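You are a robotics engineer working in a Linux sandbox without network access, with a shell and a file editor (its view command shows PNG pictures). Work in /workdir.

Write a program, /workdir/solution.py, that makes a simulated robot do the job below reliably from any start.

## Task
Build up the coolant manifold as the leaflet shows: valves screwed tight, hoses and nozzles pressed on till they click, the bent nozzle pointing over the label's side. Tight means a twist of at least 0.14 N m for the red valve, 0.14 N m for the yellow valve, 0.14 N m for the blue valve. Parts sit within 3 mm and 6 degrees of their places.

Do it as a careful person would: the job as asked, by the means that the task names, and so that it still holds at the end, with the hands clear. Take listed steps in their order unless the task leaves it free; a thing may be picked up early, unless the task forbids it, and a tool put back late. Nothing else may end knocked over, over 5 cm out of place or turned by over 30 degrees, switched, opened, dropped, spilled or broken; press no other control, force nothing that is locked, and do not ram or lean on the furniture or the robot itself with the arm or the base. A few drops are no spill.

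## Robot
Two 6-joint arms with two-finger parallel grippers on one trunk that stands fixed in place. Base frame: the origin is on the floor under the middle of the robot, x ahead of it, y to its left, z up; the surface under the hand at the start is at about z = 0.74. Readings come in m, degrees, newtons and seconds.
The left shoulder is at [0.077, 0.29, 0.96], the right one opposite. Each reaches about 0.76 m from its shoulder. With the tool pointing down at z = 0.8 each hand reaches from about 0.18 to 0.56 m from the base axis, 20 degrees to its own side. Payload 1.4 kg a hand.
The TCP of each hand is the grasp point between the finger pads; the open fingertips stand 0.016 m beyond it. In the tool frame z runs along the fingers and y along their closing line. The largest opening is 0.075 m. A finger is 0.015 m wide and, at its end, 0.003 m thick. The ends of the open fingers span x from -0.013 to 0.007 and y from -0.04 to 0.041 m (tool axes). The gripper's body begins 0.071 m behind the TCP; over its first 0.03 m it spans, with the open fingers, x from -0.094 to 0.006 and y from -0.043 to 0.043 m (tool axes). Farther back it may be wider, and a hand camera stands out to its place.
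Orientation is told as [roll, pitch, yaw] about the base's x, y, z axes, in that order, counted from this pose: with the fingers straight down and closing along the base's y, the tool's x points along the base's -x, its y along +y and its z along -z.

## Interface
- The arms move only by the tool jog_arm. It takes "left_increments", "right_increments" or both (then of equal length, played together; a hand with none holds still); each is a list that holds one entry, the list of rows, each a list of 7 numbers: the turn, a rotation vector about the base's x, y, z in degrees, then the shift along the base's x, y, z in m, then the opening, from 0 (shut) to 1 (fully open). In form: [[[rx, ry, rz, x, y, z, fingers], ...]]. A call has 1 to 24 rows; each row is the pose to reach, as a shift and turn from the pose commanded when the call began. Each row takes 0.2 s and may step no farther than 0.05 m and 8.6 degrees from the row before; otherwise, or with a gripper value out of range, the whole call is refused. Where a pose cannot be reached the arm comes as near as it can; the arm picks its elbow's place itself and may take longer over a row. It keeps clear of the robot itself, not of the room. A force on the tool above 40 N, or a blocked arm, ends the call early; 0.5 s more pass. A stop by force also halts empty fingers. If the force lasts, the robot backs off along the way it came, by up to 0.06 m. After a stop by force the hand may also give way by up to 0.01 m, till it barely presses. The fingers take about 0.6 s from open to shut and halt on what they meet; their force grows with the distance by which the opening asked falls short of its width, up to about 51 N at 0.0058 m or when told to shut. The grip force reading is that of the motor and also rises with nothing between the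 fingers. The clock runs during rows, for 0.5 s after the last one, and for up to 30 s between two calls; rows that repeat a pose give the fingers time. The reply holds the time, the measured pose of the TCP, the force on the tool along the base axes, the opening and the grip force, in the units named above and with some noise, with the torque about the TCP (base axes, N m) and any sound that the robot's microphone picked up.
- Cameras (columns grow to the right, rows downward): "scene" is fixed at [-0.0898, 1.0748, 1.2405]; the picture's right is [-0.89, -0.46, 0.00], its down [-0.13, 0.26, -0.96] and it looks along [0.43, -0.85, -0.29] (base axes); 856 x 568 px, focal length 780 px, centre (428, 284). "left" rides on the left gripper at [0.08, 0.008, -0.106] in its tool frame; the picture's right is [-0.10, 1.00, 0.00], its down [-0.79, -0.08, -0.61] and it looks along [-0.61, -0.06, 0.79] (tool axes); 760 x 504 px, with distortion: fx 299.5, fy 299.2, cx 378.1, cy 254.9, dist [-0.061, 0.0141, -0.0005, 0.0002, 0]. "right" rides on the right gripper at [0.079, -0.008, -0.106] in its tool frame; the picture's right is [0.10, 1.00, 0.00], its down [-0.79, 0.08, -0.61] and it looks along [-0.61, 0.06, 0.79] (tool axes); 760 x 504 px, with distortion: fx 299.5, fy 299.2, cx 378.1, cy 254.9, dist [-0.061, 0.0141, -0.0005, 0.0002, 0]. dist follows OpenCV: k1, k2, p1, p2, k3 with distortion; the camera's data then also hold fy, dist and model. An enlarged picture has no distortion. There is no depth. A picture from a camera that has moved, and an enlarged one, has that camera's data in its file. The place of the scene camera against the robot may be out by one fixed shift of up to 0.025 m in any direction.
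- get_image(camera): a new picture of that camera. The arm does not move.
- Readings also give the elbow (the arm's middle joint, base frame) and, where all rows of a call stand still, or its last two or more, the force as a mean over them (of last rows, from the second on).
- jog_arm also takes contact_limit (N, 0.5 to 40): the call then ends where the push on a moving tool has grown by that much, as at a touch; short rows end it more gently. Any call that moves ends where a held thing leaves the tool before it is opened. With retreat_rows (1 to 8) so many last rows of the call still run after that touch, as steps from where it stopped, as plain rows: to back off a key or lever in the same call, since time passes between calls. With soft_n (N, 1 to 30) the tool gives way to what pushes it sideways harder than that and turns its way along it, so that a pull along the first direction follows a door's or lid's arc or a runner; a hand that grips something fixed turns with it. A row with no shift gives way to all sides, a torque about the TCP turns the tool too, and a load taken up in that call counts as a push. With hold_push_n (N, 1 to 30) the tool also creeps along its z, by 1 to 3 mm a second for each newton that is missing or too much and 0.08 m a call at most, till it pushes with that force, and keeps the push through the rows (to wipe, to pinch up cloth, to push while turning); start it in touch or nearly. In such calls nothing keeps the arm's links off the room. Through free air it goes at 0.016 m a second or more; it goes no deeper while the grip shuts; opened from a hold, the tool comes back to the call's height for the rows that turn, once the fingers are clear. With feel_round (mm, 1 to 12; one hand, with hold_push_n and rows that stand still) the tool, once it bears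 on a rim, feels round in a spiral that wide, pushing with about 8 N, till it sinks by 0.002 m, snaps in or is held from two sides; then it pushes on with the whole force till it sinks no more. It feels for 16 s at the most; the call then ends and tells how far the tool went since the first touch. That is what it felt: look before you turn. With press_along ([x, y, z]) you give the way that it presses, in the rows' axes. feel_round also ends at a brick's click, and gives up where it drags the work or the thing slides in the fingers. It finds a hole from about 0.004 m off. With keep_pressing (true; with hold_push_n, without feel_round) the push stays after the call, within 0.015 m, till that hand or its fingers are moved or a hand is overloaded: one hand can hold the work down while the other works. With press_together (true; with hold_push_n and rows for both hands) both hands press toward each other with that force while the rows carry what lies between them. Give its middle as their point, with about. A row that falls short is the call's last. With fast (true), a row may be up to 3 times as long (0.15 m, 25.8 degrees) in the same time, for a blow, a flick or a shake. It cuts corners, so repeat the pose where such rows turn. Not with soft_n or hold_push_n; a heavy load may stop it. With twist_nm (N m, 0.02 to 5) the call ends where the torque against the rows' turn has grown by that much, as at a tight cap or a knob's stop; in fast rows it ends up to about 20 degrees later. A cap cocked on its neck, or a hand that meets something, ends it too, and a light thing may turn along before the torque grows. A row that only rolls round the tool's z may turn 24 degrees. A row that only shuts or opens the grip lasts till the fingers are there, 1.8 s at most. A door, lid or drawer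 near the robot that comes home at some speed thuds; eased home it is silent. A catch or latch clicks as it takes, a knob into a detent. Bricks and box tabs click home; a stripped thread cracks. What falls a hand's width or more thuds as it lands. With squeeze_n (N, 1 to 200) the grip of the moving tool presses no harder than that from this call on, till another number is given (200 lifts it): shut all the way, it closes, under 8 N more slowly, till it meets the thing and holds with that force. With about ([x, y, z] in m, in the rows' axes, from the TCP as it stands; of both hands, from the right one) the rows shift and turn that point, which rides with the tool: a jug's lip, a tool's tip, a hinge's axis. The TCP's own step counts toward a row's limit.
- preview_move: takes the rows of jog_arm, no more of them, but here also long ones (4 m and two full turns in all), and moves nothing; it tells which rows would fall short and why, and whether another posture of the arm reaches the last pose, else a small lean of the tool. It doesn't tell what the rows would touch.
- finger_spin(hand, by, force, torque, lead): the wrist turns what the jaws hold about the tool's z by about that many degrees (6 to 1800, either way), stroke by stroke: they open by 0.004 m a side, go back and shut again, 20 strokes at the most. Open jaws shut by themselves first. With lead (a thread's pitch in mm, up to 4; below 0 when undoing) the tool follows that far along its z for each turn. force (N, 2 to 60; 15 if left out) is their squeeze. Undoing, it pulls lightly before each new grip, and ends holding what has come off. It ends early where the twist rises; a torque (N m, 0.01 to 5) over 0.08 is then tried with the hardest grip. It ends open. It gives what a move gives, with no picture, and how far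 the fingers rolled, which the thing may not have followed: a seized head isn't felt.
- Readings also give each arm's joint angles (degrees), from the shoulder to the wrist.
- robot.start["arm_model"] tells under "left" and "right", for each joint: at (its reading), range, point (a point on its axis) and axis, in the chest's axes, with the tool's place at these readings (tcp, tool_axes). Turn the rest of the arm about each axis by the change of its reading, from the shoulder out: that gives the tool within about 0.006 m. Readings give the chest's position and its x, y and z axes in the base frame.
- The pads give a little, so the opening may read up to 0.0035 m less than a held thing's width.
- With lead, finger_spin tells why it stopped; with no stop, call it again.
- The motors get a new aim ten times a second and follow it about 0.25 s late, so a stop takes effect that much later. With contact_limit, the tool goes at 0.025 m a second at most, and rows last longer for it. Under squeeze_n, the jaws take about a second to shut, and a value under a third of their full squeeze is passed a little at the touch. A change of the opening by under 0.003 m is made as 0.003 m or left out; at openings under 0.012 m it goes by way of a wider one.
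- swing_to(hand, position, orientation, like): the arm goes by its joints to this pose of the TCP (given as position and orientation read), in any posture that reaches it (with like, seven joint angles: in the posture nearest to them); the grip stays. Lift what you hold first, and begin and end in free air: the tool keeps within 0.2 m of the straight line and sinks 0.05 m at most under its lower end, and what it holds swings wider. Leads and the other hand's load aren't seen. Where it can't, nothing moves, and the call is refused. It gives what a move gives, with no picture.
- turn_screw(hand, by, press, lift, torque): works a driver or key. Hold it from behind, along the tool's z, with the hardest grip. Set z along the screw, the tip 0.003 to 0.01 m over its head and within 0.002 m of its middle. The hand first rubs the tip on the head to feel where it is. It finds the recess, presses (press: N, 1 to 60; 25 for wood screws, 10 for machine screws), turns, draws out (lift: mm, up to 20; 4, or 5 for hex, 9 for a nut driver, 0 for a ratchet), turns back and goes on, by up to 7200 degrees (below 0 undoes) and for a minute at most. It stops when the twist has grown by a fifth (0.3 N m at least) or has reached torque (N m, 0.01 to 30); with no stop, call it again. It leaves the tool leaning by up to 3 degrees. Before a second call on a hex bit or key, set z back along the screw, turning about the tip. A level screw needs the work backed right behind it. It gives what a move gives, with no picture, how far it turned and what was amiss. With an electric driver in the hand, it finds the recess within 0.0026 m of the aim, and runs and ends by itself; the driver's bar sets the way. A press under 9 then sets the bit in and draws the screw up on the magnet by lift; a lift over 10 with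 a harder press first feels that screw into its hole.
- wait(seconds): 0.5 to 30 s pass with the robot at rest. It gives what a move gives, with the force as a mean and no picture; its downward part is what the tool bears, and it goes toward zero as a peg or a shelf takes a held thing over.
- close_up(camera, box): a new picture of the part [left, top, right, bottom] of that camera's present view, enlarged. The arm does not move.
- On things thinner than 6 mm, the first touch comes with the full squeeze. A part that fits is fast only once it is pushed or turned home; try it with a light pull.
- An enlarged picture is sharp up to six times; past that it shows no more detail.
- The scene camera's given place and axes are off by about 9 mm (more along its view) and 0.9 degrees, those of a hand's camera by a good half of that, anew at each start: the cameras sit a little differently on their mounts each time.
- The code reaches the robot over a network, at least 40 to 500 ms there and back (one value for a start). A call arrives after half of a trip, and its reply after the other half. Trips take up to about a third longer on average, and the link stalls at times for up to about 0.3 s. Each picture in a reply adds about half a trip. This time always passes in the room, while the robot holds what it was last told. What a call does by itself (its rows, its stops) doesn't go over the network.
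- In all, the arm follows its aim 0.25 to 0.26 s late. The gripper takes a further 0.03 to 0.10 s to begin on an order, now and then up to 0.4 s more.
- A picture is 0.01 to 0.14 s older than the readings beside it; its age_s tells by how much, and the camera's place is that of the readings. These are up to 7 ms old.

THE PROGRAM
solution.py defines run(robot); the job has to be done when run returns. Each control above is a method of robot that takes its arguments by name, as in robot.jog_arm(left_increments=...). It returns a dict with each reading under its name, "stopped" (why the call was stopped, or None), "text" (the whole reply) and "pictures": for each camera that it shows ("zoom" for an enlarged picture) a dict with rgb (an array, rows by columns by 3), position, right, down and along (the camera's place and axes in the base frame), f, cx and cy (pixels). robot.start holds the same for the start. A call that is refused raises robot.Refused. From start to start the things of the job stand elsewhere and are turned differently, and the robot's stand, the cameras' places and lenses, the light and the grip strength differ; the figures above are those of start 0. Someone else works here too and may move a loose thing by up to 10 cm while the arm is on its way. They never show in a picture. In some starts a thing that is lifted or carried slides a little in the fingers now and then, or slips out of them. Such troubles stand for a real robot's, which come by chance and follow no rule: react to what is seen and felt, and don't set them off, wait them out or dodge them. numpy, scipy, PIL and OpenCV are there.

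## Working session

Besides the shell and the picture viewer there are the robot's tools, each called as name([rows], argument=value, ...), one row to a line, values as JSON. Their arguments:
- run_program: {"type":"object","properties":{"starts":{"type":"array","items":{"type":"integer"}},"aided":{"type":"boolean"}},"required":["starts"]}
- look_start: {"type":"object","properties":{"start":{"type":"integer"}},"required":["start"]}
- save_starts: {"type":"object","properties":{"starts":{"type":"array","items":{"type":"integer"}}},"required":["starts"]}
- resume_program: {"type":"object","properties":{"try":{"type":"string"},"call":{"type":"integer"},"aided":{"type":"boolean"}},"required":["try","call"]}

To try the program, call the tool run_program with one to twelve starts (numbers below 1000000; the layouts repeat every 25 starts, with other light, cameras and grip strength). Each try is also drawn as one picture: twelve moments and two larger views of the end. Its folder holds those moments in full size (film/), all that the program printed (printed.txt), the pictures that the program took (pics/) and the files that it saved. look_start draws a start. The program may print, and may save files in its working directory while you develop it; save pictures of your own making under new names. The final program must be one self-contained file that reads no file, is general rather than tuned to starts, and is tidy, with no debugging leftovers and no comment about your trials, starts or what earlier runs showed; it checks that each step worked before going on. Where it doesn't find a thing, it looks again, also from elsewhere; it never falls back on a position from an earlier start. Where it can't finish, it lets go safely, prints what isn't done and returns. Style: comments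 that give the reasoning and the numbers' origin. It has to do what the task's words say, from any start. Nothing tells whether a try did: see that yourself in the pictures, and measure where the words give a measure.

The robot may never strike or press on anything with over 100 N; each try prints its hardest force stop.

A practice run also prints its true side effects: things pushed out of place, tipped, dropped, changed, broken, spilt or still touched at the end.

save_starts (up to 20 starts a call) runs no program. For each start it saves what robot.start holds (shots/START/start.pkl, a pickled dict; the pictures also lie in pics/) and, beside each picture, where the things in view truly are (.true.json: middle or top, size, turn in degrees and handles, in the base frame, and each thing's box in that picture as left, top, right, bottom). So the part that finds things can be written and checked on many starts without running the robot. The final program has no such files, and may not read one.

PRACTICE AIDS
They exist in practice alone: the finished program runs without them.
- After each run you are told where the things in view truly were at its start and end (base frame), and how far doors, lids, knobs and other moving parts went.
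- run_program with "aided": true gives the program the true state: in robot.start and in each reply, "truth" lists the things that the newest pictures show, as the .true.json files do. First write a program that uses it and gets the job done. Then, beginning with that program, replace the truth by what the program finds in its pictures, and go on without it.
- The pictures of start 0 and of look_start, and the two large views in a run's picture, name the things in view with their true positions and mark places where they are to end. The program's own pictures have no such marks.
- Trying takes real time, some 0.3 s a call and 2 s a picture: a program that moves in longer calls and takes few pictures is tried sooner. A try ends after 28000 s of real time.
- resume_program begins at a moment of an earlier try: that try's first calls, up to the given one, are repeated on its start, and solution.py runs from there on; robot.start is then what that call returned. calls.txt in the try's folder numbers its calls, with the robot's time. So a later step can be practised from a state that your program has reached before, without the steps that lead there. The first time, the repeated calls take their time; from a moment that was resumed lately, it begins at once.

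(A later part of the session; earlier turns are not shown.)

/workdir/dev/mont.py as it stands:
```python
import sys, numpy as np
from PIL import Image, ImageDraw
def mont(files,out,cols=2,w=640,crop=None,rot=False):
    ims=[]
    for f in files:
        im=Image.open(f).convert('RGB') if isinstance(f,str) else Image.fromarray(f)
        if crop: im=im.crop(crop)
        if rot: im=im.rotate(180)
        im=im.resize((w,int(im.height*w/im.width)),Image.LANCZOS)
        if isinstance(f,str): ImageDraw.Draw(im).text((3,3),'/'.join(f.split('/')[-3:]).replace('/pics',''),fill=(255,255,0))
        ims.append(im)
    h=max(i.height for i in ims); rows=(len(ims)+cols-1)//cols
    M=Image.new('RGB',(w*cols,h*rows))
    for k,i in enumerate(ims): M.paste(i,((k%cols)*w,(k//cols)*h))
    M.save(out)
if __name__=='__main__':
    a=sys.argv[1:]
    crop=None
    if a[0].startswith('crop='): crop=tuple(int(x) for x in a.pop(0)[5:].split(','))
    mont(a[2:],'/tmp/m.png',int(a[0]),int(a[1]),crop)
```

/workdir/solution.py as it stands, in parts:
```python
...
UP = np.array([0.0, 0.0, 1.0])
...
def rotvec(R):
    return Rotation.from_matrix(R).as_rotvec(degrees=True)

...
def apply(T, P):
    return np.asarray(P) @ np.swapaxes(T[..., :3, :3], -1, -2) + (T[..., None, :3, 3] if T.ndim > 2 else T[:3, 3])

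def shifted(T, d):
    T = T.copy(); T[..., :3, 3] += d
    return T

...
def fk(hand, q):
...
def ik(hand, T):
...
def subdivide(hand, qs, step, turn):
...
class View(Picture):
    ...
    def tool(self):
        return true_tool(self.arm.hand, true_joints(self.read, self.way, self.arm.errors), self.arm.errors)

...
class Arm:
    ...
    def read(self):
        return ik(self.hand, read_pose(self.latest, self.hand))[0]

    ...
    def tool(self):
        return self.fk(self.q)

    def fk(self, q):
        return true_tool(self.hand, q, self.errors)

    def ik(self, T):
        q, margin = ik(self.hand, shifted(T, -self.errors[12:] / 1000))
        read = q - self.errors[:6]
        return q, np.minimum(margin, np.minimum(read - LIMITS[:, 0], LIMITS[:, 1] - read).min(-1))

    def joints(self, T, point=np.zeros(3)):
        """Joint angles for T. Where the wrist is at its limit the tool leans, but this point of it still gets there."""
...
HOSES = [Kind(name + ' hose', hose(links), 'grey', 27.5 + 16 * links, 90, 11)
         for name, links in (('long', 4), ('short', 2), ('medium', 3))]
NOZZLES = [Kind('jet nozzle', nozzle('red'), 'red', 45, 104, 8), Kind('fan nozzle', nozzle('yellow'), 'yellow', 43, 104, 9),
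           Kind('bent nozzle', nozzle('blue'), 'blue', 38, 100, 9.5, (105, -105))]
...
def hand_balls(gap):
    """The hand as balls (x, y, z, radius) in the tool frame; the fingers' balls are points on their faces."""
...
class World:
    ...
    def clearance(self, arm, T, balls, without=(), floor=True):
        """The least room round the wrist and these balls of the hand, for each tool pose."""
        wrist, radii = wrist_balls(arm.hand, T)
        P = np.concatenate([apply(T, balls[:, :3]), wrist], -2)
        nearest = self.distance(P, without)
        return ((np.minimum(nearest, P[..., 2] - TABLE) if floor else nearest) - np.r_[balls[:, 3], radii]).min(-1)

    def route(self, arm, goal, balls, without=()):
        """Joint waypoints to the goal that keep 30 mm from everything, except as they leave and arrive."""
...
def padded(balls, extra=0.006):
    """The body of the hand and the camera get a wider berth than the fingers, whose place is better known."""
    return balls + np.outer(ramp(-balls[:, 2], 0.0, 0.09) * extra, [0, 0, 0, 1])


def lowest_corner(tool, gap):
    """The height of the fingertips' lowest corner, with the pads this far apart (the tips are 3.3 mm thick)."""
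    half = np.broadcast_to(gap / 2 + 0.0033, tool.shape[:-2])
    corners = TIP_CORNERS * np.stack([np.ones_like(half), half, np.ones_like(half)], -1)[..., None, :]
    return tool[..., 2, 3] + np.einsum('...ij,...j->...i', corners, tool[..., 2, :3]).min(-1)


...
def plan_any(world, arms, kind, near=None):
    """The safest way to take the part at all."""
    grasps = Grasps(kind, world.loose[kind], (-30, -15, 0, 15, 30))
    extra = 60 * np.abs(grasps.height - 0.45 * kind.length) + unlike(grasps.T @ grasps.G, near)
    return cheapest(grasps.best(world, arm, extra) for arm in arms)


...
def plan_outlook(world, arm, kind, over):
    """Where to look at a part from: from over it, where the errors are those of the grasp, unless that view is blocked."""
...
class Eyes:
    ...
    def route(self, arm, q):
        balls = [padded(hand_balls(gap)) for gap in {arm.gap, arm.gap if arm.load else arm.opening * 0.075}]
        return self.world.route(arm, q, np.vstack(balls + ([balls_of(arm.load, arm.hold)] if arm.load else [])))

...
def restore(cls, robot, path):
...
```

run_program(starts=[403,405,406,408,409,412,414,418])

```text
start 403: the program ran to its end; ended at 1231 s after 602 calls; force stops 0; side effects: none; picture: runs/056_start403/film.png
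truly, at the start (base frame, m): red valve middle [0.386, 0.175, 0.753], turned 60.0 degrees; long jointed hose middle [0.593, -0.269, 0.798], turned -65.0 degrees; jet nozzle middle [0.573, -0.078, 0.748], turned 150.0 degrees; yellow valve middle [0.329, 0.341, 0.753], turned -130.0 degrees; short jointed hose middle [0.426, -0.325, 0.751], turned 59.0 degrees; fan nozzle middle [0.545, 0.035, 0.749], turned -101.0 degrees; blue valve middle [0.541, 0.398, 0.753], turned -77.0 degrees; medium jointed hose middle [0.413, -0.005, 0.751], turned -130.0 degrees; bent nozzle middle [0.34, 0.089, 0.749], turned 79.0 degrees; valve block middle [0.47, 0.33, 0.748], turned -90.0 degrees; leaflet middle [0.734, 0.146, 0.873], turned -85.0 degrees; hose board middle [0.567, -0.215, 0.751], turned -65.0 degrees; scrap tray middle [0.46, 0.56, 0.754], turned -90.0 degrees
truly, at the end (base frame, m): red valve middle [0.48, 0.145, 0.804], turned -179.0 degrees; long jointed hose middle [0.48, 0.145, 0.868], turned -34.0 degrees; jet nozzle middle [0.48, 0.145, 0.924], turned -115.0 degrees; yellow valve middle [0.48, 0.07, 0.804], turned 150.0 degrees; short jointed hose middle [0.48, 0.07, 0.852], turned -163.0 degrees; fan nozzle middle [0.48, 0.07, 0.891], turned 89.0 degrees; blue valve middle [0.48, -0.005, 0.804], turned 118.0 degrees; medium jointed hose middle [0.48, -0.005, 0.86], turned 121.0 degrees; bent nozzle middle [0.474, -0.005, 0.905], turned -89.0 degrees; scrap tray middle [0.46, 0.56, 0.754], turned -90.0 degrees; valve block middle [0.47, 0.33, 0.748], turned -90.0 degrees
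yellow valve: the yellow valve no longer stands on its seat

start 405: the program ran to its end; ended at 1370 s after 741 calls; force stops 0; side effects: none; picture: runs/056_start405/film.png
truly, at the start (base frame, m): red valve middle [0.386, 0.048, 0.753], turned 46.0 degrees; long jointed hose middle [0.6, -0.399, 0.798], turned -86.0 degrees; jet nozzle middle [0.555, -0.189, 0.748], turned -36.0 degrees; yellow valve middle [0.381, 0.184, 0.753], turned 40.0 degrees; short jointed hose middle [0.493, -0.278, 0.751], turned 45.0 degrees; fan nozzle middle [0.7, -0.328, 0.749], turned 162.0 degrees; blue valve middle [0.384, -0.068, 0.753], turned 169.0 degrees; medium jointed hose middle [0.558, -0.461, 0.751], turned 9.0 degrees; bent nozzle middle [0.595, -0.103, 0.749], turned 169.0 degrees; valve block middle [0.47, 0.18, 0.748], turned -90.0 degrees; hose board middle [0.596, -0.339, 0.751], turned -86.0 degrees
truly, at the end (base frame, m): red valve middle [0.48, -0.005, 0.804], turned 120.0 degrees; long jointed hose middle [0.48, -0.005, 0.868], turned -39.0 degrees; jet nozzle middle [0.48, -0.005, 0.924], turned 29.0 degrees; yellow valve middle [0.48, -0.08, 0.804], turned 180.0 degrees; short jointed hose middle [0.48, -0.08, 0.852], turned -65.0 degrees; fan nozzle middle [0.48, -0.08, 0.891], turned 90.0 degrees; blue valve middle [0.48, -0.155, 0.804], turned 143.0 degrees; medium jointed hose middle [0.48, -0.155, 0.86], turned -146.0 degrees; bent nozzle middle [0.475, -0.155, 0.905], turned -90.0 degrees; scrap tray middle [0.46, 0.41, 0.754], turned -90.0 degrees; hose board middle [0.595, -0.339, 0.751], turned -87.0 degrees; valve block middle [0.47, 0.18, 0.748], turned -90.0 degrees
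yellow valve: the yellow valve is not in the fingers
short hose: the short hose is not in the fingers
jet nozzle: the jet nozzle is not in the fingers
fan nozzle: the fan nozzle is not in the fingers
bent nozzle: the bent nozzle is not in the fingers

start 406: the program ran to its end; ended at 1260 s after 641 calls; force stops 0; side effects: none; picture: runs/056_start406/film.png
truly, at the start (base frame, m): red valve middle [0.54, 0.26, 0.753], turned -166.0 degrees; long jointed hose middle [0.527, -0.283, 0.798], turned -95.0 degrees; jet nozzle middle [0.614, -0.023, 0.748], turned -141.0 degrees; yellow valve middle [0.389, -0.044, 0.753], turned 142.0 degrees; short jointed hose middle [0.424, -0.338, 0.751], turned 25.0 degrees; fan nozzle middle [0.636, -0.191, 0.749], turned -39.0 degrees; blue valve middle [0.335, 0.366, 0.753], turned 140.0 degrees; medium jointed hose middle [0.387, -0.204, 0.751], turned -18.0 degrees; bent nozzle middle [0.553, 0.032, 0.749], turned 30.0 degrees; valve block middle [0.47, 0.28, 0.748], turned -90.0 degrees; hose board middle [0.531, -0.223, 0.751], turned -95.0 degrees; scrap tray middle [0.46, 0.51, 0.754], turned -90.0 degrees
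truly, at the end (base frame, m): red valve middle [0.48, 0.095, 0.804], turned -27.0 degrees; long jointed hose middle [0.48, 0.095, 0.868], turned -99.0 degrees; jet nozzle middle [0.48, 0.095, 0.924], turned -140.0 degrees; yellow valve middle [0.48, 0.02, 0.804], turned 94.0 degrees; short jointed hose middle [0.48, 0.02, 0.852], turned -105.0 degrees; fan nozzle middle [0.48, 0.02, 0.891], turned 90.0 degrees; blue valve middle [0.48, -0.055, 0.804], turned 153.0 degrees; medium jointed hose middle [0.48, -0.055, 0.86], turned -150.0 degrees; bent nozzle middle [0.475, -0.055, 0.905], turned -91.0 degrees; scrap tray middle [0.46, 0.51, 0.754], turned -90.0 degrees; valve block middle [0.47, 0.28, 0.748], turned -90.0 degrees; hose board middle [0.531, -0.223, 0.751], turned -95.0 degrees

start 408: the program ran to its end; ended at 1341 s after 685 calls; force stops 0; side effects: none; picture: runs/056_start408/film.png
truly, at the start (base frame, m): red valve middle [0.585, 0.248, 0.753], turned -75.0 degrees; long jointed hose middle [0.558, -0.319, 0.798], turned -90.0 degrees; jet nozzle middle [0.374, -0.038, 0.748], turned 118.0 degrees; yellow valve middle [0.536, -0.035, 0.753], turned -119.0 degrees; short jointed hose middle [0.648, -0.366, 0.751], turned -121.0 degrees; fan nozzle middle [0.596, -0.124, 0.749], turned 51.0 degrees; blue valve middle [0.521, 0.086, 0.753], turned 134.0 degrees; medium jointed hose middle [0.45, -0.436, 0.751], turned 143.0 degrees; bent nozzle middle [0.407, -0.272, 0.749], turned -174.0 degrees; valve block middle [0.47, 0.23, 0.748], turned -90.0 degrees; hose board middle [0.558, -0.259, 0.751], turned -90.0 degrees
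truly, at the end (base frame, m): red valve middle [0.48, 0.045, 0.804], turned -174.0 degrees; jet nozzle middle [0.48, 0.045, 0.924], turned -139.0 degrees; yellow valve middle [0.48, -0.03, 0.804], turned 140.0 degrees; short jointed hose middle [0.48, -0.03, 0.852], turned 92.0 degrees; fan nozzle middle [0.481, -0.03, 0.891], turned 90.0 degrees; blue valve middle [0.48, -0.105, 0.804], turned 153.0 degrees; medium jointed hose middle [0.48, -0.105, 0.86], turned -152.0 degrees; bent nozzle middle [0.474, -0.105, 0.905], turned -90.0 degrees; scrap tray middle [0.46, 0.46, 0.754], turned -90.0 degrees; valve block middle [0.47, 0.23, 0.748], turned -90.0 degrees; hose board middle [0.558, -0.258, 0.751], turned -90.0 degrees
yellow valve: no steady grasp was found on the yellow valve
yellow valve: no steady grasp was found on the yellow valve
yellow valve: no steady grasp was found on the yellow valve

start 409: the program ran to its end; ended at 1204 s after 655 calls; force stops 0; side effects: none; picture: runs/056_start409/film.png
truly, at the start (base frame, m): red valve middle [0.478, 0.078, 0.753], turned -71.0 degrees; long jointed hose middle [0.53, -0.396, 0.798], turned -114.0 degrees; jet nozzle middle [0.724, -0.26, 0.748], turned -74.0 degrees; yellow valve middle [0.586, 0.274, 0.753], turned 109.0 degrees; short jointed hose middle [0.427, -0.203, 0.751], turned 128.0 degrees; fan nozzle middle [0.608, -0.177, 0.749], turned 36.0 degrees; blue valve middle [0.448, -0.034, 0.753], turned -167.0 degrees; medium jointed hose middle [0.469, -0.131, 0.751], turned -174.0 degrees; bent nozzle middle [0.417, -0.116, 0.749], turned -104.0 degrees; valve block middle [0.52, 0.23, 0.748], turned -90.0 degrees; hose board middle [0.555, -0.341, 0.751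], turned -114.0 degrees
truly, at the end (base frame, m): red valve middle [0.53, 0.045, 0.804], turned 121.0 degrees; long jointed hose middle [0.53, 0.045, 0.868], turned -105.0 degrees; jet nozzle middle [0.53, 0.045, 0.924], turned 67.0 degrees; yellow valve middle [0.53, -0.03, 0.804], turned 117.0 degrees; short jointed hose middle [0.53, -0.03, 0.852], turned -162.0 degrees; fan nozzle middle [0.53, -0.03, 0.891], turned 90.0 degrees; blue valve middle [0.53, -0.105, 0.804], turned -150.0 degrees; medium jointed hose middle [0.53, -0.105, 0.86], turned -80.0 degrees; bent nozzle middle [0.525, -0.105, 0.905], turned -90.0 degrees; scrap tray middle [0.51, 0.46, 0.754], turned -90.0 degrees; hose board middle [0.554, -0.341, 0.751], turned -115.0 degrees; valve block middle [0.52, 0.23, 0.748], turned -90.0 degrees
jet nozzle: the fingers missed the jet nozzle
jet nozzle: the fingers missed the jet nozzle

start 412: the program ran to its end; ended at 904 s after 430 calls; force stops 0; side effects: none; picture: runs/056_start412/film.png
truly, at the start (base frame, m): red valve middle [0.327, 0.057, 0.753], turned -28.0 degrees; long jointed hose middle [0.58, -0.36, 0.798], turned -90.0 degrees; jet nozzle middle [0.679, -0.255, 0.748], turned -26.0 degrees; yellow valve middle [0.608, 0.297, 0.753], turned 22.0 degrees; short jointed hose middle [0.444, 0.045, 0.751], turned 90.0 degrees; fan nozzle middle [0.511, -0.466, 0.749], turned 3.0 degrees; blue valve middle [0.589, 0.126, 0.753], turned 175.0 degrees; medium jointed hose middle [0.571, -0.016, 0.751], turned 13.0 degrees; bent nozzle middle [0.407, -0.148, 0.749], turned 178.0 degrees; valve block middle [0.47, 0.23, 0.748], turned -90.0 degrees; hose board middle [0.58, -0.3, 0.751], turned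 -90.0 degrees; scrap tray middle [0.46, 0.46, 0.754], turned -90.0 degrees
truly, at the end (base frame, m): red valve middle [0.48, 0.045, 0.804], turned 85.0 degrees; long jointed hose middle [0.48, 0.045, 0.868], turned 1.0 degrees; jet nozzle middle [0.679, -0.255, 0.748], turned -26.0 degrees; yellow valve middle [0.48, -0.03, 0.804], turned 94.0 degrees; short jointed hose middle [0.444, 0.045, 0.751], turned 90.0 degrees; fan nozzle middle [0.511, -0.466, 0.749], turned 3.0 degrees; blue valve middle [0.48, -0.105, 0.804], turned -150.0 degrees; medium jointed hose middle [0.312, -0.164, 0.751], turned -149.0 degrees; bent nozzle middle [0.407, -0.148, 0.749], turned 178.0 degrees; scrap tray middle [0.46, 0.46, 0.754], turned -90.0 degrees; cone head middle [0.44, 0.62, 0.784], turned -90.0 degrees; valve block middle [0.47, 0.23, 0.748], turned -90.0 degrees; rusty bearing middle [0.54, 0.63, 0.746], turned -90.0 degrees; hose board middle [0.578, -0.301, 0.751], turned -91.0 degrees
short hose: the left arm does not get through
short hose: the left arm does not get through
short hose: the short hose is not where it was
short hose: the short hose is not where it was
short hose: the short hose is not where it was
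short hose: the short hose is not where it was
short hose: the short hose is not where it was
short hose: the short hose is not where it was
short hose: the short hose is not where it was
short hose: the short hose is not where it was
short hose: the short hose is not where it was
short hose: the short hose is not where it was
short hose: the short hose is not where it was

start 414: the program ran to its end; ended at 1126 s after 643 calls; force stops 0; side effects: none; picture: runs/056_start414/film.png
truly, at the start (base frame, m): red valve middle [0.536, 0.202, 0.753], turned -151.0 degrees; long jointed hose middle [0.568, -0.304, 0.798], turned -87.0 degrees; jet nozzle middle [0.376, -0.16, 0.748], turned -147.0 degrees; yellow valve middle [0.552, 0.097, 0.753], turned -14.0 degrees; short jointed hose middle [0.621, -0.069, 0.751], turned -9.0 degrees; fan nozzle middle [0.431, -0.015, 0.749], turned 169.0 degrees; blue valve middle [0.37, 0.15, 0.753], turned -78.0 degrees; medium jointed hose middle [0.556, -0.421, 0.751], turned -12.0 degrees; bent nozzle middle [0.497, -0.197, 0.749], turned 48.0 degrees; valve block middle [0.47, 0.23, 0.748], turned -90.0 degrees; hose board middle [0.565, -0.244, 0.751], turned -87.0 degrees
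truly, at the end (base frame, m): red valve middle [0.48, 0.045, 0.804], turned 128.0 degrees; long jointed hose middle [0.48, 0.045, 0.868], turned -117.0 degrees; jet nozzle middle [0.48, 0.045, 0.924], turned -175.0 degrees; yellow valve middle [0.48, -0.03, 0.804], turned 107.0 degrees; short jointed hose middle [0.48, -0.03, 0.852], turned 32.0 degrees; fan nozzle middle [0.431, -0.015, 0.749], turned 169.0 degrees; blue valve middle [0.48, -0.105, 0.804], turned 138.0 degrees; bent nozzle middle [0.497, -0.197, 0.749], turned 48.0 degrees; scrap tray middle [0.46, 0.46, 0.754], turned -90.0 degrees; cone head middle [0.44, 0.62, 0.784], turned -90.0 degrees; valve block middle [0.47, 0.23, 0.748], turned -90.0 degrees; rusty bearing middle [0.54, 0.63, 0.746], turned -90.0 degrees; hose board middle [0.564, -0.244, 0.751], turned -88.0 degrees
fan nozzle: the right arm does not get through
fan nozzle: the right arm does not get through
fan nozzle: the right arm does not get through
fan nozzle: the right arm does not get through
fan nozzle: the right arm does not get through
fan nozzle: the right arm does not get through
fan nozzle: the right arm does not get through
fan nozzle: the right arm does not get through
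fan nozzle: the right arm does not get through
fan nozzle: the right arm does not get through
fan nozzle: the right arm does not get through
fan nozzle: the right arm does not get through
fan nozzle: the right arm does not get through
fan nozzle: the right arm does not get through
fan nozzle: the right arm does not get through
fan nozzle: the right arm does not get through
fan nozzle: the right arm does not get through
fan nozzle: the right arm does not get through
fan nozzle: the right arm does not get through
fan nozzle: the right arm does not get through
fan nozzle: the right arm does not get through
fan nozzle: the right arm does not get through
fan nozzle: the right arm does not get through
fan nozzle: the right arm does not get through

start 418: the program ran to its end; ended at 1315 s after 652 calls; force stops 0; side effects: none; picture: runs/056_start418/film.png
truly, at the start (base frame, m): red valve middle [0.574, 0.155, 0.753], turned -60.0 degrees; long jointed hose middle [0.585, -0.261, 0.798], turned -94.0 degrees; jet nozzle middle [0.573, -0.346, 0.748], turned -118.0 degrees; yellow valve middle [0.613, 0.347, 0.757], turned 25.0 degrees; short jointed hose middle [0.56, 0.094, 0.751], turned -22.0 degrees; fan nozzle middle [0.394, -0.037, 0.749], turned 50.0 degrees; blue valve middle [0.37, 0.173, 0.753], turned 25.0 degrees; medium jointed hose middle [0.478, -0.334, 0.751], turned 171.0 degrees; bent nozzle middle [0.604, 0.01, 0.749], turned -89.0 degrees; hose board middle [0.59, -0.201, 0.751], turned -94.0 degrees; valve block middle [0.561, 0.319, 0.748], turned -96.0 degrees
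truly, at the end (base frame, m): yellow valve middle [0.48, 0.07, 0.804], turned 172.0 degrees; short jointed hose middle [0.48, 0.07, 0.852], turned -142.0 degrees; fan nozzle middle [0.48, 0.07, 0.891], turned 88.0 degrees; blue valve middle [0.48, -0.005, 0.804], turned 162.0 degrees; medium jointed hose middle [0.48, -0.005, 0.86], turned -110.0 degrees; bent nozzle middle [0.475, -0.005, 0.905], turned -88.0 degrees; scrap tray middle [0.46, 0.56, 0.754], turned -90.0 degrees; cone head middle [0.44, 0.72, 0.784], turned -90.0 degrees; rusty bearing middle [0.54, 0.73, 0.746], turned -90.0 degrees
yellow valve: the yellow valve is not where it was
bent nozzle: the bent nozzle sits oddly in the fingers
```

```bash
cd /workdir/runs; grep -v "^\[[0-9]* [0-9]*s\]   " 056_start412/out.txt | cut -c1-190 | sed -n '18,75p'
```

```text
[140 295s] next yellow valve None 0.6
[142 298s] sight yellow valve True [0.81 0.76 1.  ] [ 2.7 -1.  -2.5] tilt 97 z 748.3
[142 298s] pick yellow valve left cost 1.6 gap 0.0418 slant 0 lean 130 skew 0 q [ 7. 67. 54. 47. 31. 68.]
[149 309s] lay yellow valve [360.   280.   753.32] heading -90 q [  9.  31. 122.  31.  32. 100.]
[156 320s] next yellow valve 2.8 0.6
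[158 324s] sight yellow valve True [0.79 0.98 1.  ] [-2.5  0.2 -0.4] tilt 97 z 753.4
[158 324s] pick yellow valve left cost 2.9 gap 0.036 slant 0 lean 60 skew 0 q [-28.  49. 107.  43. -32.  56.]
[166 334s] held yellow valve 0.99 [ 0.3 -0.  -0.   1.5  0.8 -0. ] gap 0.0207
[166 334s] put yellow valve [0.61] [330.]
[169 341s] held yellow valve 0.92 [-0.1  0.   0.   0.1  0.   0. ] gap 0.0207
[173 345s] held yellow valve 0.93 [-0.  0.  0. -0.  0.  0.] gap 0.0207
[182 354s] screw yellow valve right 5.0 145.0 -75.0
[187 364s] gauge [0.59 0.85 1.  ] [-0.   0.3  5.6] [0.1 0.2 5.4] tilt 0.2 turn -29.0
[190 368s] gauge [0.55 0.85 0.94] [0.4 0.2 5.3] [0.2 0.3 5.5] tilt 0.5 turn -29.0
[225 475s] gauge [0.59 0.76 1.  ] [ 0.5  0.1 -0.3] [0.2 0.3 0.1] tilt 0.8 turn -29.0
[226 476s] next blue valve None 1.5
[229 483s] doubt [0.64 0.8  1.  ]
[229 483s] sight blue valve True [0.65 0.84 1.  ] [ 3.1  3.5 -3. ] tilt 97 z 747.3
[229 483s] pick blue valve right cost 3.0 gap 0.036 slant -6 lean 50 skew 0 q [ 35.  75.  46.  16. -23. -32.]
[237 494s] lay blue valve [330.  200.  753.3] heading -135 q [ 64.  49. 101. -19.   9.  18.]
[244 507s] next blue valve 3.2 0.6
[248 518s] sight blue valve True [0.8  0.95 1.  ] [-5.6  5.3 -1.9] tilt 96 z 753.4
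[248 518s] pick blue valve left cost 3.7 gap 0.036 slant 0 lean 60 skew 0 q [-48.  37. 134.  14. -36.  82.]
[256 529s] held blue valve 0.98 [ 0.2 -0.   0.1  0.2  0.8 -0. ] gap 0.0207
[256 529s] put blue valve [1.28] [320.]
[260 536s] held blue valve 0.91 [-0.2  0.   0.   0.1  0.   0. ] gap 0.0207
[263 538s] held blue valve 0.93 [ 0.1 -0.   0.  -0.   0.  -0. ] gap 0.0207
[270 545s] screw blue valve right 5.0 140.0 -85.0
[274 555s] gauge [0.76 0.74 1.  ] [ 0.2 -0.2  5.1] [-0.  -0.1  5.4] tilt 0.4 turn -39.2
[278 559s] gauge [0.87 0.71 1.  ] [0.2 0.  5.2] [0.1 0.1 5.3] tilt 0.5 turn -39.2
[309 652s] gauge [0.86 0.72 1.  ] [ 0.4 -0.1 -0.3] [0.1 0.1 0.2] tilt 0.7 turn -39.2
[310 654s] next long hose 2.5 0.3
[312 665s] sight long hose True [0.79 1.   1.  ] [ 6.2 -0.7 -3.3] tilt 1 z 793.0
[312 665s] pick long hose right cost 2.6 gap 0.036 slant -1 lean 45 skew 0 q [ 2. 44. 96. 10. 33. 42.]
[319 675s] held long hose 0.93 [ 0.5  0.   0.4 -1.4  0.9  0. ] gap 0.0211
[319 675s] put long hose [0.06] [90.]
[323 681s] held long hose 0.95 [ 0.  -0.  -0.   0.1  0.  -0. ] gap 0.0211
[327 684s] held long hose 0.96 [-0.1 -0.  -0.  -0.1  0.  -0. ] gap 0.0211
[335 693s] above long hose right 20.0 40.0 -10.0 95.0
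[337 695s] gauge [0.96 0.84 1.  ] [-0.3 -0.3  1.3] [ 0.  -0.   1.1] tilt 0.8 turn 89.9
[345 704s] gauge [0.97 0.87 1.  ] [-0.2 -0.2  0.4] [-0.  -0.   0.2] tilt 0.3 turn 89.8
[346 706s] next short hose 42.8 9.9
[348 722s] travel missed [ 3.3  -2.81  1.06  3.05 -7.87 -4.06]
[350 724s] travel missed [ 3.25 -2.84  1.28  2.6  -7.96 -4.  ]
[352 727s] travel missed [ 3.23 -2.8   1.28  2.54 -8.07 -3.85]
[352 727s] TROUBLE the left arm does not get through
[352 727s] next short hose 42.8 9.9
[354 736s] travel missed [ 3.2  -2.74  1.23  2.54 -8.21 -3.64]
[356 738s] travel missed [ 3.1  -2.81  1.31  2.52 -8.41 -3.7 ]
[358 741s] travel missed [ 3.08 -2.77  1.19  2.67 -8.5  -3.73]
[358 741s] TROUBLE the left arm does not get through
[358 741s] next short hose 42.8 9.9
[360 750s] travel missed [ 3.01 -2.74  1.17  2.68 -8.55 -3.79]
[362 753s] travel missed [ 2.97 -2.73  1.27  2.59 -8.73 -3.74]
[365 755s] doubt [0.44 0.47 0.27]
[365 755s] sight short hose False [0.44 0.47 0.27] [ 5.2 -4.  -0.3] tilt 92 z 750.5
[365 755s] TROUBLE the short hose is not where it was
[369 760s] found short hose [428.75  47.35 749.26] [-1.15 -0.54 -1.54] [  0.61   0.84 335.93]
```

```bash
cd /workdir/runs; grep -v "^\[[0-9]* [0-9]*s\]   " 056_start414/out.txt | cut -c1-190 | grep -n -A22 "next fan" | head -40
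```

```text
93:[498 895s] next fan nozzle 23.4 3.4
94-[499 899s] travel missed [ 0.69 -3.62 -0.72 -7.76 -3.43 -2.66]
95-[501 902s] travel missed [ 0.71 -3.56 -0.87 -7.59 -3.33 -2.08]
96-[503 905s] travel missed [ 0.71 -3.3  -1.08 -7.74 -3.3  -1.91]
97-[503 905s] TROUBLE the right arm does not get through
98:[503 905s] next fan nozzle 23.4 3.4
99-[505 908s] travel missed [ 0.72 -3.24 -1.1  -7.83 -3.31 -1.93]
100-[507 911s] travel missed [ 0.75 -3.22 -1.15 -7.83 -3.33 -1.79]
101-[509 914s] travel missed [ 0.74 -3.1  -1.21 -7.93 -3.35 -1.81]
102-[509 914s] TROUBLE the right arm does not get through
103:[509 914s] next fan nozzle 23.4 3.4
104-[511 918s] travel missed [ 0.73 -3.11 -1.24 -7.89 -3.35 -1.82]
105-[513 920s] travel missed [ 0.74 -3.02 -1.33 -7.84 -3.34 -1.8 ]
106-[515 923s] travel missed [ 0.76 -3.06 -1.37 -7.78 -3.31 -1.78]
107-[515 923s] TROUBLE the right arm does not get through
108:[515 923s] next fan nozzle 23.4 3.4
109-[517 927s] travel missed [ 0.69 -2.99 -1.42 -7.83 -3.43 -1.73]
110-[519 930s] travel missed [ 0.72 -2.89 -1.54 -7.82 -3.41 -1.71]
111-[521 933s] travel missed [ 0.73 -2.88 -1.57 -7.85 -3.42 -1.73]
112-[521 933s] TROUBLE the right arm does not get through
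113:[521 933s] next fan nozzle 23.4 3.4
114-[523 936s] travel missed [ 0.79 -2.83 -1.63 -7.81 -3.35 -1.66]
115-[525 939s] travel missed [ 0.75 -2.85 -1.59 -7.9  -3.31 -1.64]
116-[527 942s] travel missed [ 0.78 -2.75 -1.66 -7.94 -3.29 -1.63]
117-[527 942s] TROUBLE the right arm does not get through
118:[527 942s] next fan nozzle 23.4 3.4
119-[529 946s] travel missed [ 0.72 -2.7  -1.73 -7.95 -3.35 -1.68]
120-[531 949s] travel missed [ 0.71 -2.71 -1.71 -7.95 -3.36 -1.69]
121-[533 952s] travel missed [ 0.76 -2.7  -1.72 -8.06 -3.25 -1.61]
122-[533 952s] TROUBLE the right arm does not get through
123:[533 952s] next fan nozzle 23.4 3.4
124-[535 955s] travel missed [ 0.74 -2.7  -1.78 -7.95 -3.25 -1.6 ]
125-[537 958s] travel missed [ 0.79 -2.56 -1.82 -8.16 -3.24 -1.61]
126-[539 961s] travel missed [ 0.75 -2.65 -1.67 -8.26 -3.23 -1.45]
127-[539 961s] TROUBLE the right arm does not get through
128:[539 961s] next fan nozzle 23.4 3.4
129-[541 965s] travel missed [ 0.8  -2.63 -1.75 -8.21 -3.19 -1.42]
130-[543 967s] travel missed [ 0.75 -2.62 -1.73 -8.18 -3.22 -1.43]
131-[545 970s] travel missed [ 0.78 -2.58 -1.74 -8.26 -3.21 -1.44]
132-[545 970s] TROUBLE the right arm does not get through
```

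```bash
cd /workdir/runs; grep -v "^\[[0-9]* [0-9]*s\]   " 056_start414/out.txt | cut -c1-190 | sed -n '80,93p'; ls 056_start414/film 056_start412/film | head -40; grep -A14 "^### 499 " 056_start414/replies.txt | cut -c1-250; grep -v "^\[[0-9]* [0-9]*s\]   " 056_start412/out.txt | cut -c1-190 | sed -n '1,17p'
```

```text
[450 814s] next jet nozzle None 0.7
[454 826s] doubt [0.69 0.91 1.  ]
[454 826s] sight jet nozzle True [0.73 0.91 1.  ] [-1.6  1.9  0.7] tilt 103 z 748.7
[454 826s] pick jet nozzle left cost 0.8 gap 0.036 slant 0 lean 55 skew 0 q [-65.  59.  76.  15. -40. -48.]
[462 838s] lay jet nozzle [ 270.   -160.    749.96] heading 105 q [-64.  44. 111. -23.   6.   9.]
[469 850s] next jet nozzle 3.0 0.7
[472 861s] sight jet nozzle True [0.8  0.99 1.  ] [-1.4 -2.7  1. ] tilt 104 z 751.8
[472 861s] pick jet nozzle right cost 3.2 gap 0.036 slant 0 lean 65 skew 0 q [ 56.  47. 113.  48.  27. -41.]
[479 870s] held jet nozzle 1.0 [-0.9 -0.  -1.   0.3  1.2  0.2] gap 0.0213
[479 870s] put jet nozzle [0.07] [40.]
[483 876s] held jet nozzle 0.71 [ 0.4 -0.   0.   0.2  0.  -0. ] gap 0.0213
[487 880s] held jet nozzle 0.65 [ 0.2 -0.   0.  -0.1  0.  -0. ] gap 0.0213
[497 893s] gauge [0.8  0.37 1.  ] [-0.2 -0.1 -0.6] [-0.   0.  -0.5] tilt 0.2 turn 40.0
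[498 895s] next fan nozzle 23.4 3.4
056_start412/film:
00_0s.png
01_25s.png
02_63s.png
03_123s.png
04_159s.png
05_203s.png
06_289s.png
07_359s.png
08_452s.png
09_561s.png
10_783s.png
11_904s.png

056_start414/film:
00_0s.png
01_38s.png
02_104s.png
03_135s.png
04_192s.png
05_274s.png
06_383s.png
07_535s.png
08_743s.png
09_867s.png
10_1014s.png
11_1126s.png
### 499 jog_arm {} 
 time: 899.2
left_position: [0.2854, 0.4633, 1.0009]
left_orientation: [-0.9, -11.3, 33.4]
left_force: [-1.0, 0.3, 0.6]
left_mean force: [-0.63, -0.33, -0.95]
left_torque: [0.01, -0.02, -0.03]
left_finger_gap: 0.038
left_gripper_force: 0.1
left_joint angles: [-36.3, 0.7, 0.0, 98.3, 69.8, 88.6, -2.8]
left_elbow: [0.0789, 0.314, 1.2241]
right_position: [0.4442, -0.0052, 0.87]
right_orientation: [-39.2, -51.6, 114.4]
right_force: [-4.5, 0.6, 11.8]
right_mean force: [-4.27, -0.24, 12.25]
[49 65s] early medium hose 0.15149999999999997 5.962054879185281
[52 103s] doubt [0.67 0.81 0.58]
[52 103s] sight medium hose True [0.66 0.81 0.59] [ 1.6  2.1 -3. ] tilt 92 z 747.1
[53 105s] pick medium hose left cost 0.2 gap 0.036 slant 0 lean 140 skew 0 q [-40.  65.  67.  13. -36. -40.]
[61 117s] lay medium hose [ 300.   -160.    751.04] heading -60 q [-62.  45. 112. -27.  -2.  -1.]
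[68 130s] next red valve 3.0 0.6
[70 142s] sight red valve True [0.82 0.96 1.  ] [-0.2  1.3  1. ] tilt 96 z 753.5
[70 142s] pick red valve left cost 3.2 gap 0.036 slant 6 lean 60 skew 0 q [-61.  61.  80.  61. -29.  40.]
[78 153s] held red valve 0.94 [ 0.7  0.  -0.8  2.7  0.2  0. ] gap 0.0209
[78 153s] put red valve [0.16] [320.]
[82 159s] held red valve 0.92 [-0.   0.   0.   0.1  0.   0. ] gap 0.0209
[86 163s] held red valve 0.95 [-0.1  0.   0.  -0.   0.   0. ] gap 0.0209
[93 170s] screw red valve left 5.0 80.0 -140.0
[96 175s] gauge [0.85 0.74 1.  ] [ 0.7 -0.5  3.8] [ 0. -0.  5.] tilt 0.3 turn -40.3
[99 178s] gauge [0.89 0.73 1.  ] [ 0.8 -0.6  3.6] [ 0.  -0.   4.7] tilt 0.5 turn -40.3
[131 275s] STOP out of reach [-33.  56.  58.  68.   7. 103.]
[139 293s] gauge [0.85 0.71 1.  ] [ 0.3 -0.2 -1.2] [ 0.1  0.  -0.8] tilt 0.9 turn -40.3
```

View /workdir/runs/056_start414/film.png

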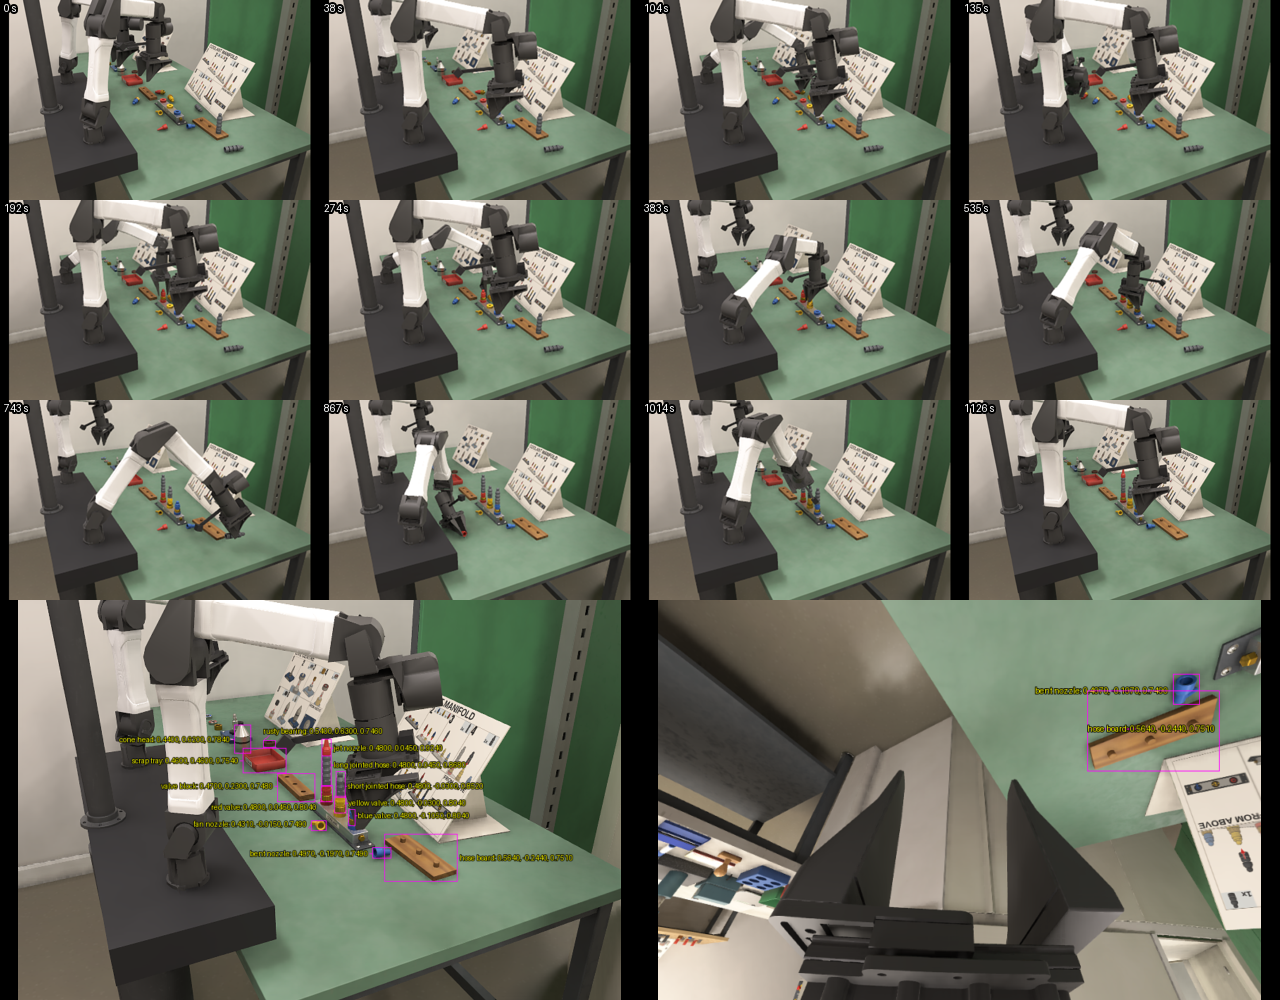

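```bash
cd /workdir/dev; ls ../runs/056_start414/ck_* | tr '\n' ' ' | sed 's#../runs/056_start414/##g'; cat > ck.py <<'E'
"""Load the present build and a checkpoint, for planning offline."""
import os,sys
os.chdir('/tmp')
exec(compile(open('/workdir/solution.py').read(),'solution.py','exec'))
def load(run,n): return restore(Job,None,'/workdir/runs/%s/ck_%03d.pkl'%(run,n))[0]
E
cat > /tmp/t7.py <<'E'
exec(open('/workdir/dev/ck.py').read())
import time
for run_,n,k in (('056_start414',498,NOZZLES[1]),('056_start412',346,HOSES[1])):
    J=load(run_,n); w=J.world
    c=plan_any(w,J.arms,k); arm=c.arm; T=w.loose[k]; tool=T@c.G
    over=shifted(tool, max(0.045, apply(T, k.points)[:, 2].max() + 0.02 - lowest_corner(tool, c.gap)) * UP)
    out=plan_outlook(w,arm,k,over)
    print(arm.hand,c.cost,tool[:3,3],out[:3,3],rotvec(out[:3,:3]@over[:3,:3].T),arm.ik(tool),arm.q)
    for gap in (c.gap,c.gap+0.025):
      P=shifted(tool[None].repeat(9,0),np.outer(np.arange(9)*0.025,UP))
      print(1000*w.clearance(arm,P,padded(hand_balls(gap)),[k],floor=False),arm.ik(P)[1])
    arm.opening=(c.gap+0.025)/0.075
    t=time.time(); r=J.route(arm,arm.joints(out)); print(time.time()-t,np.array(r))
    P=arm.fk(subdivide(arm.hand,[arm.q]+r,0.015,6)); print(1000*w.clearance(arm,P,padded(hand_balls(c.gap+0.025))))
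E
python3 /tmp/t7.py
```

```text
ck_049.pkl ck_067.pkl ck_089.pkl ck_130.pkl ck_145.pkl ck_169.pkl ck_212.pkl ck_237.pkl ck_276.pkl ck_309.pkl ck_375.pkl ck_391.pkl ck_407.pkl ck_433.pkl ck_450.pkl ck_469.pkl ck_498.pkl ck_503.pkl ck_509.pkl ck_515.pkl ck_521.pkl ck_527.pkl ck_533.pkl ck_539.pkl ck_545.pkl ck_551.pkl ck_557.pkl ck_563.pkl ck_569.pkl ck_575.pkl ck_581.pkl ck_587.pkl ck_593.pkl ck_599.pkl ck_605.pkl ck_611.pkl ck_617.pkl ck_623.pkl ck_629.pkl ck_635.pkl ck_641.pkl right 3.374322687602067 [ 0.41 -0.04  0.76] [ 0.41 -0.04  0.8 ] [0. 0. 0.] (array([ 30.16,  35.68, 126.42, -22.15, -27.92, -45.05]), np.float64(48.575929058311786)) [ 40.03  11.5  120.07 -16.96   0.05   2.29]
[ 8.65  9.85  9.85 12.67 20.02 22.77 31.16 50.86 56.  ] [48.58 48.86 49.73 51.16 53.15 55.67 58.63 58.63 58.63]
[-3.54 -2.34 -2.34  1.66  7.91 12.38 25.72 49.03 56.  ] [48.58 48.86 49.73 51.16 53.15 55.67 58.63 58.63 58.63]
0.2363436222076416 [[ 35.09   3.34 122.78 -14.84 -13.93 -21.38]
 [ 30.16  27.18 125.49 -12.72 -27.92 -45.05]]
[32.42 35.1  39.65 45.58 52.5  56.   52.23 48.2  45.6  46.11 45.09 36.34 22.41  8.61 -1.24 -4.75 -6.59 -4.19 -0.48 -3.46 -2.34]
left 9.909095848370246 [0.42 0.05 0.76] [0.42 0.05 0.81] [0. 0. 0.] (array([-36.56,  36.72, 120.47, -15.65, -14.6 , -27.54]), np.float64(54.52546267742815)) [35.26 -1.36 99.   70.52  0.32  0.36]
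[ 5.64  7.29 13.97 25.23 31.86 31.86 32.39 38.82 52.53] [54.53 55.01 56.05 57.64 59.77 62.42 64.52 59.03 53.52]
[ 3.95  7.29 13.97 29.45 42.18 42.18 42.42 48.1  56.  ] [54.53 55.01 56.05 57.64 59.77 62.42 64.52 59.03 53.52]
0.30857276916503906 [[ 35.26 -46.36  99.    70.52   0.32   0.36]
 [-36.56 -15.95 119.2   -6.7  -14.6  -27.54]
 [-36.56  29.05 119.2   -6.7  -14.6  -27.54]]
[56.   56.   56.   56.   56.   56.   56.   56.   56.   56.   56.   56.   56.   56.   56.   56.   56.   56.   56.   56.   56.   56.   56.   56.   56.   56.   56.   56.   56.   56.   56.   56.   56.
 56.   56.   56.   56.   56.   56.   56.   56.   56.   56.   56.   56.   56.   56.   56.   56.   56.   56.   56.   56.   56.   56.   56.   56.   56.   56.   56.   56.   56.   56.   56.   46.75 34.33
 24.75 22.05 19.59 21.03 22.94 24.88 27.29 28.71 24.02 17.57 12.18]
```

```bash
cd /workdir/runs; grep -A30 "^### 352 " 056_start412/replies.txt | cut -c1-200 | head -12; ls 056_start412/v3[4-9]*; rm -f /tmp/m.png; python3 /workdir/dev/mont.py 2 800 056_start412/film/10_783s.png 056_start412/v365_sight.jpg 056_start412/film/11_904s.png 056_start412/v369_search.jpg
```

```text
### 352 jog_arm {} 
 time: 726.7
left_position: [0.4487, 0.093, 0.8176]
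left_orientation: [-7.9, -41.9, 11.1]
left_force: [-12.7, 19.6, 11.0]
left_mean force: [-12.33, 18.31, 10.57]
left_torque: [-2.24, -1.37, -0.08]
left_finger_gap: 0.0728
left_gripper_force: 0.0
left_joint angles: [32.9, 25.9, 0.0, 120.1, -3.8, 111.2, 33.7]
left_elbow: [0.1732, 0.2271, 1.1979]
right_position: [0.2896, -0.466, 0.9951]
056_start412/v345_gauge.jpg
056_start412/v345_seat.jpg
056_start412/v365_sight.jpg
056_start412/v367_search.jpg
056_start412/v369_search.jpg
056_start412/v371_sight.jpg
056_start412/v373_search.jpg
056_start412/v375_search.jpg
056_start412/v377_sight.jpg
056_start412/v379_search.jpg
056_start412/v381_search.jpg
056_start412/v383_sight.jpg
056_start412/v385_search.jpg
056_start412/v387_search.jpg
056_start412/v389_sight.jpg
056_start412/v391_search.jpg
056_start412/v393_search.jpg
056_start412/v395_sight.jpg
056_start412/v397_search.jpg
056_start412/v399_search.jpg
```

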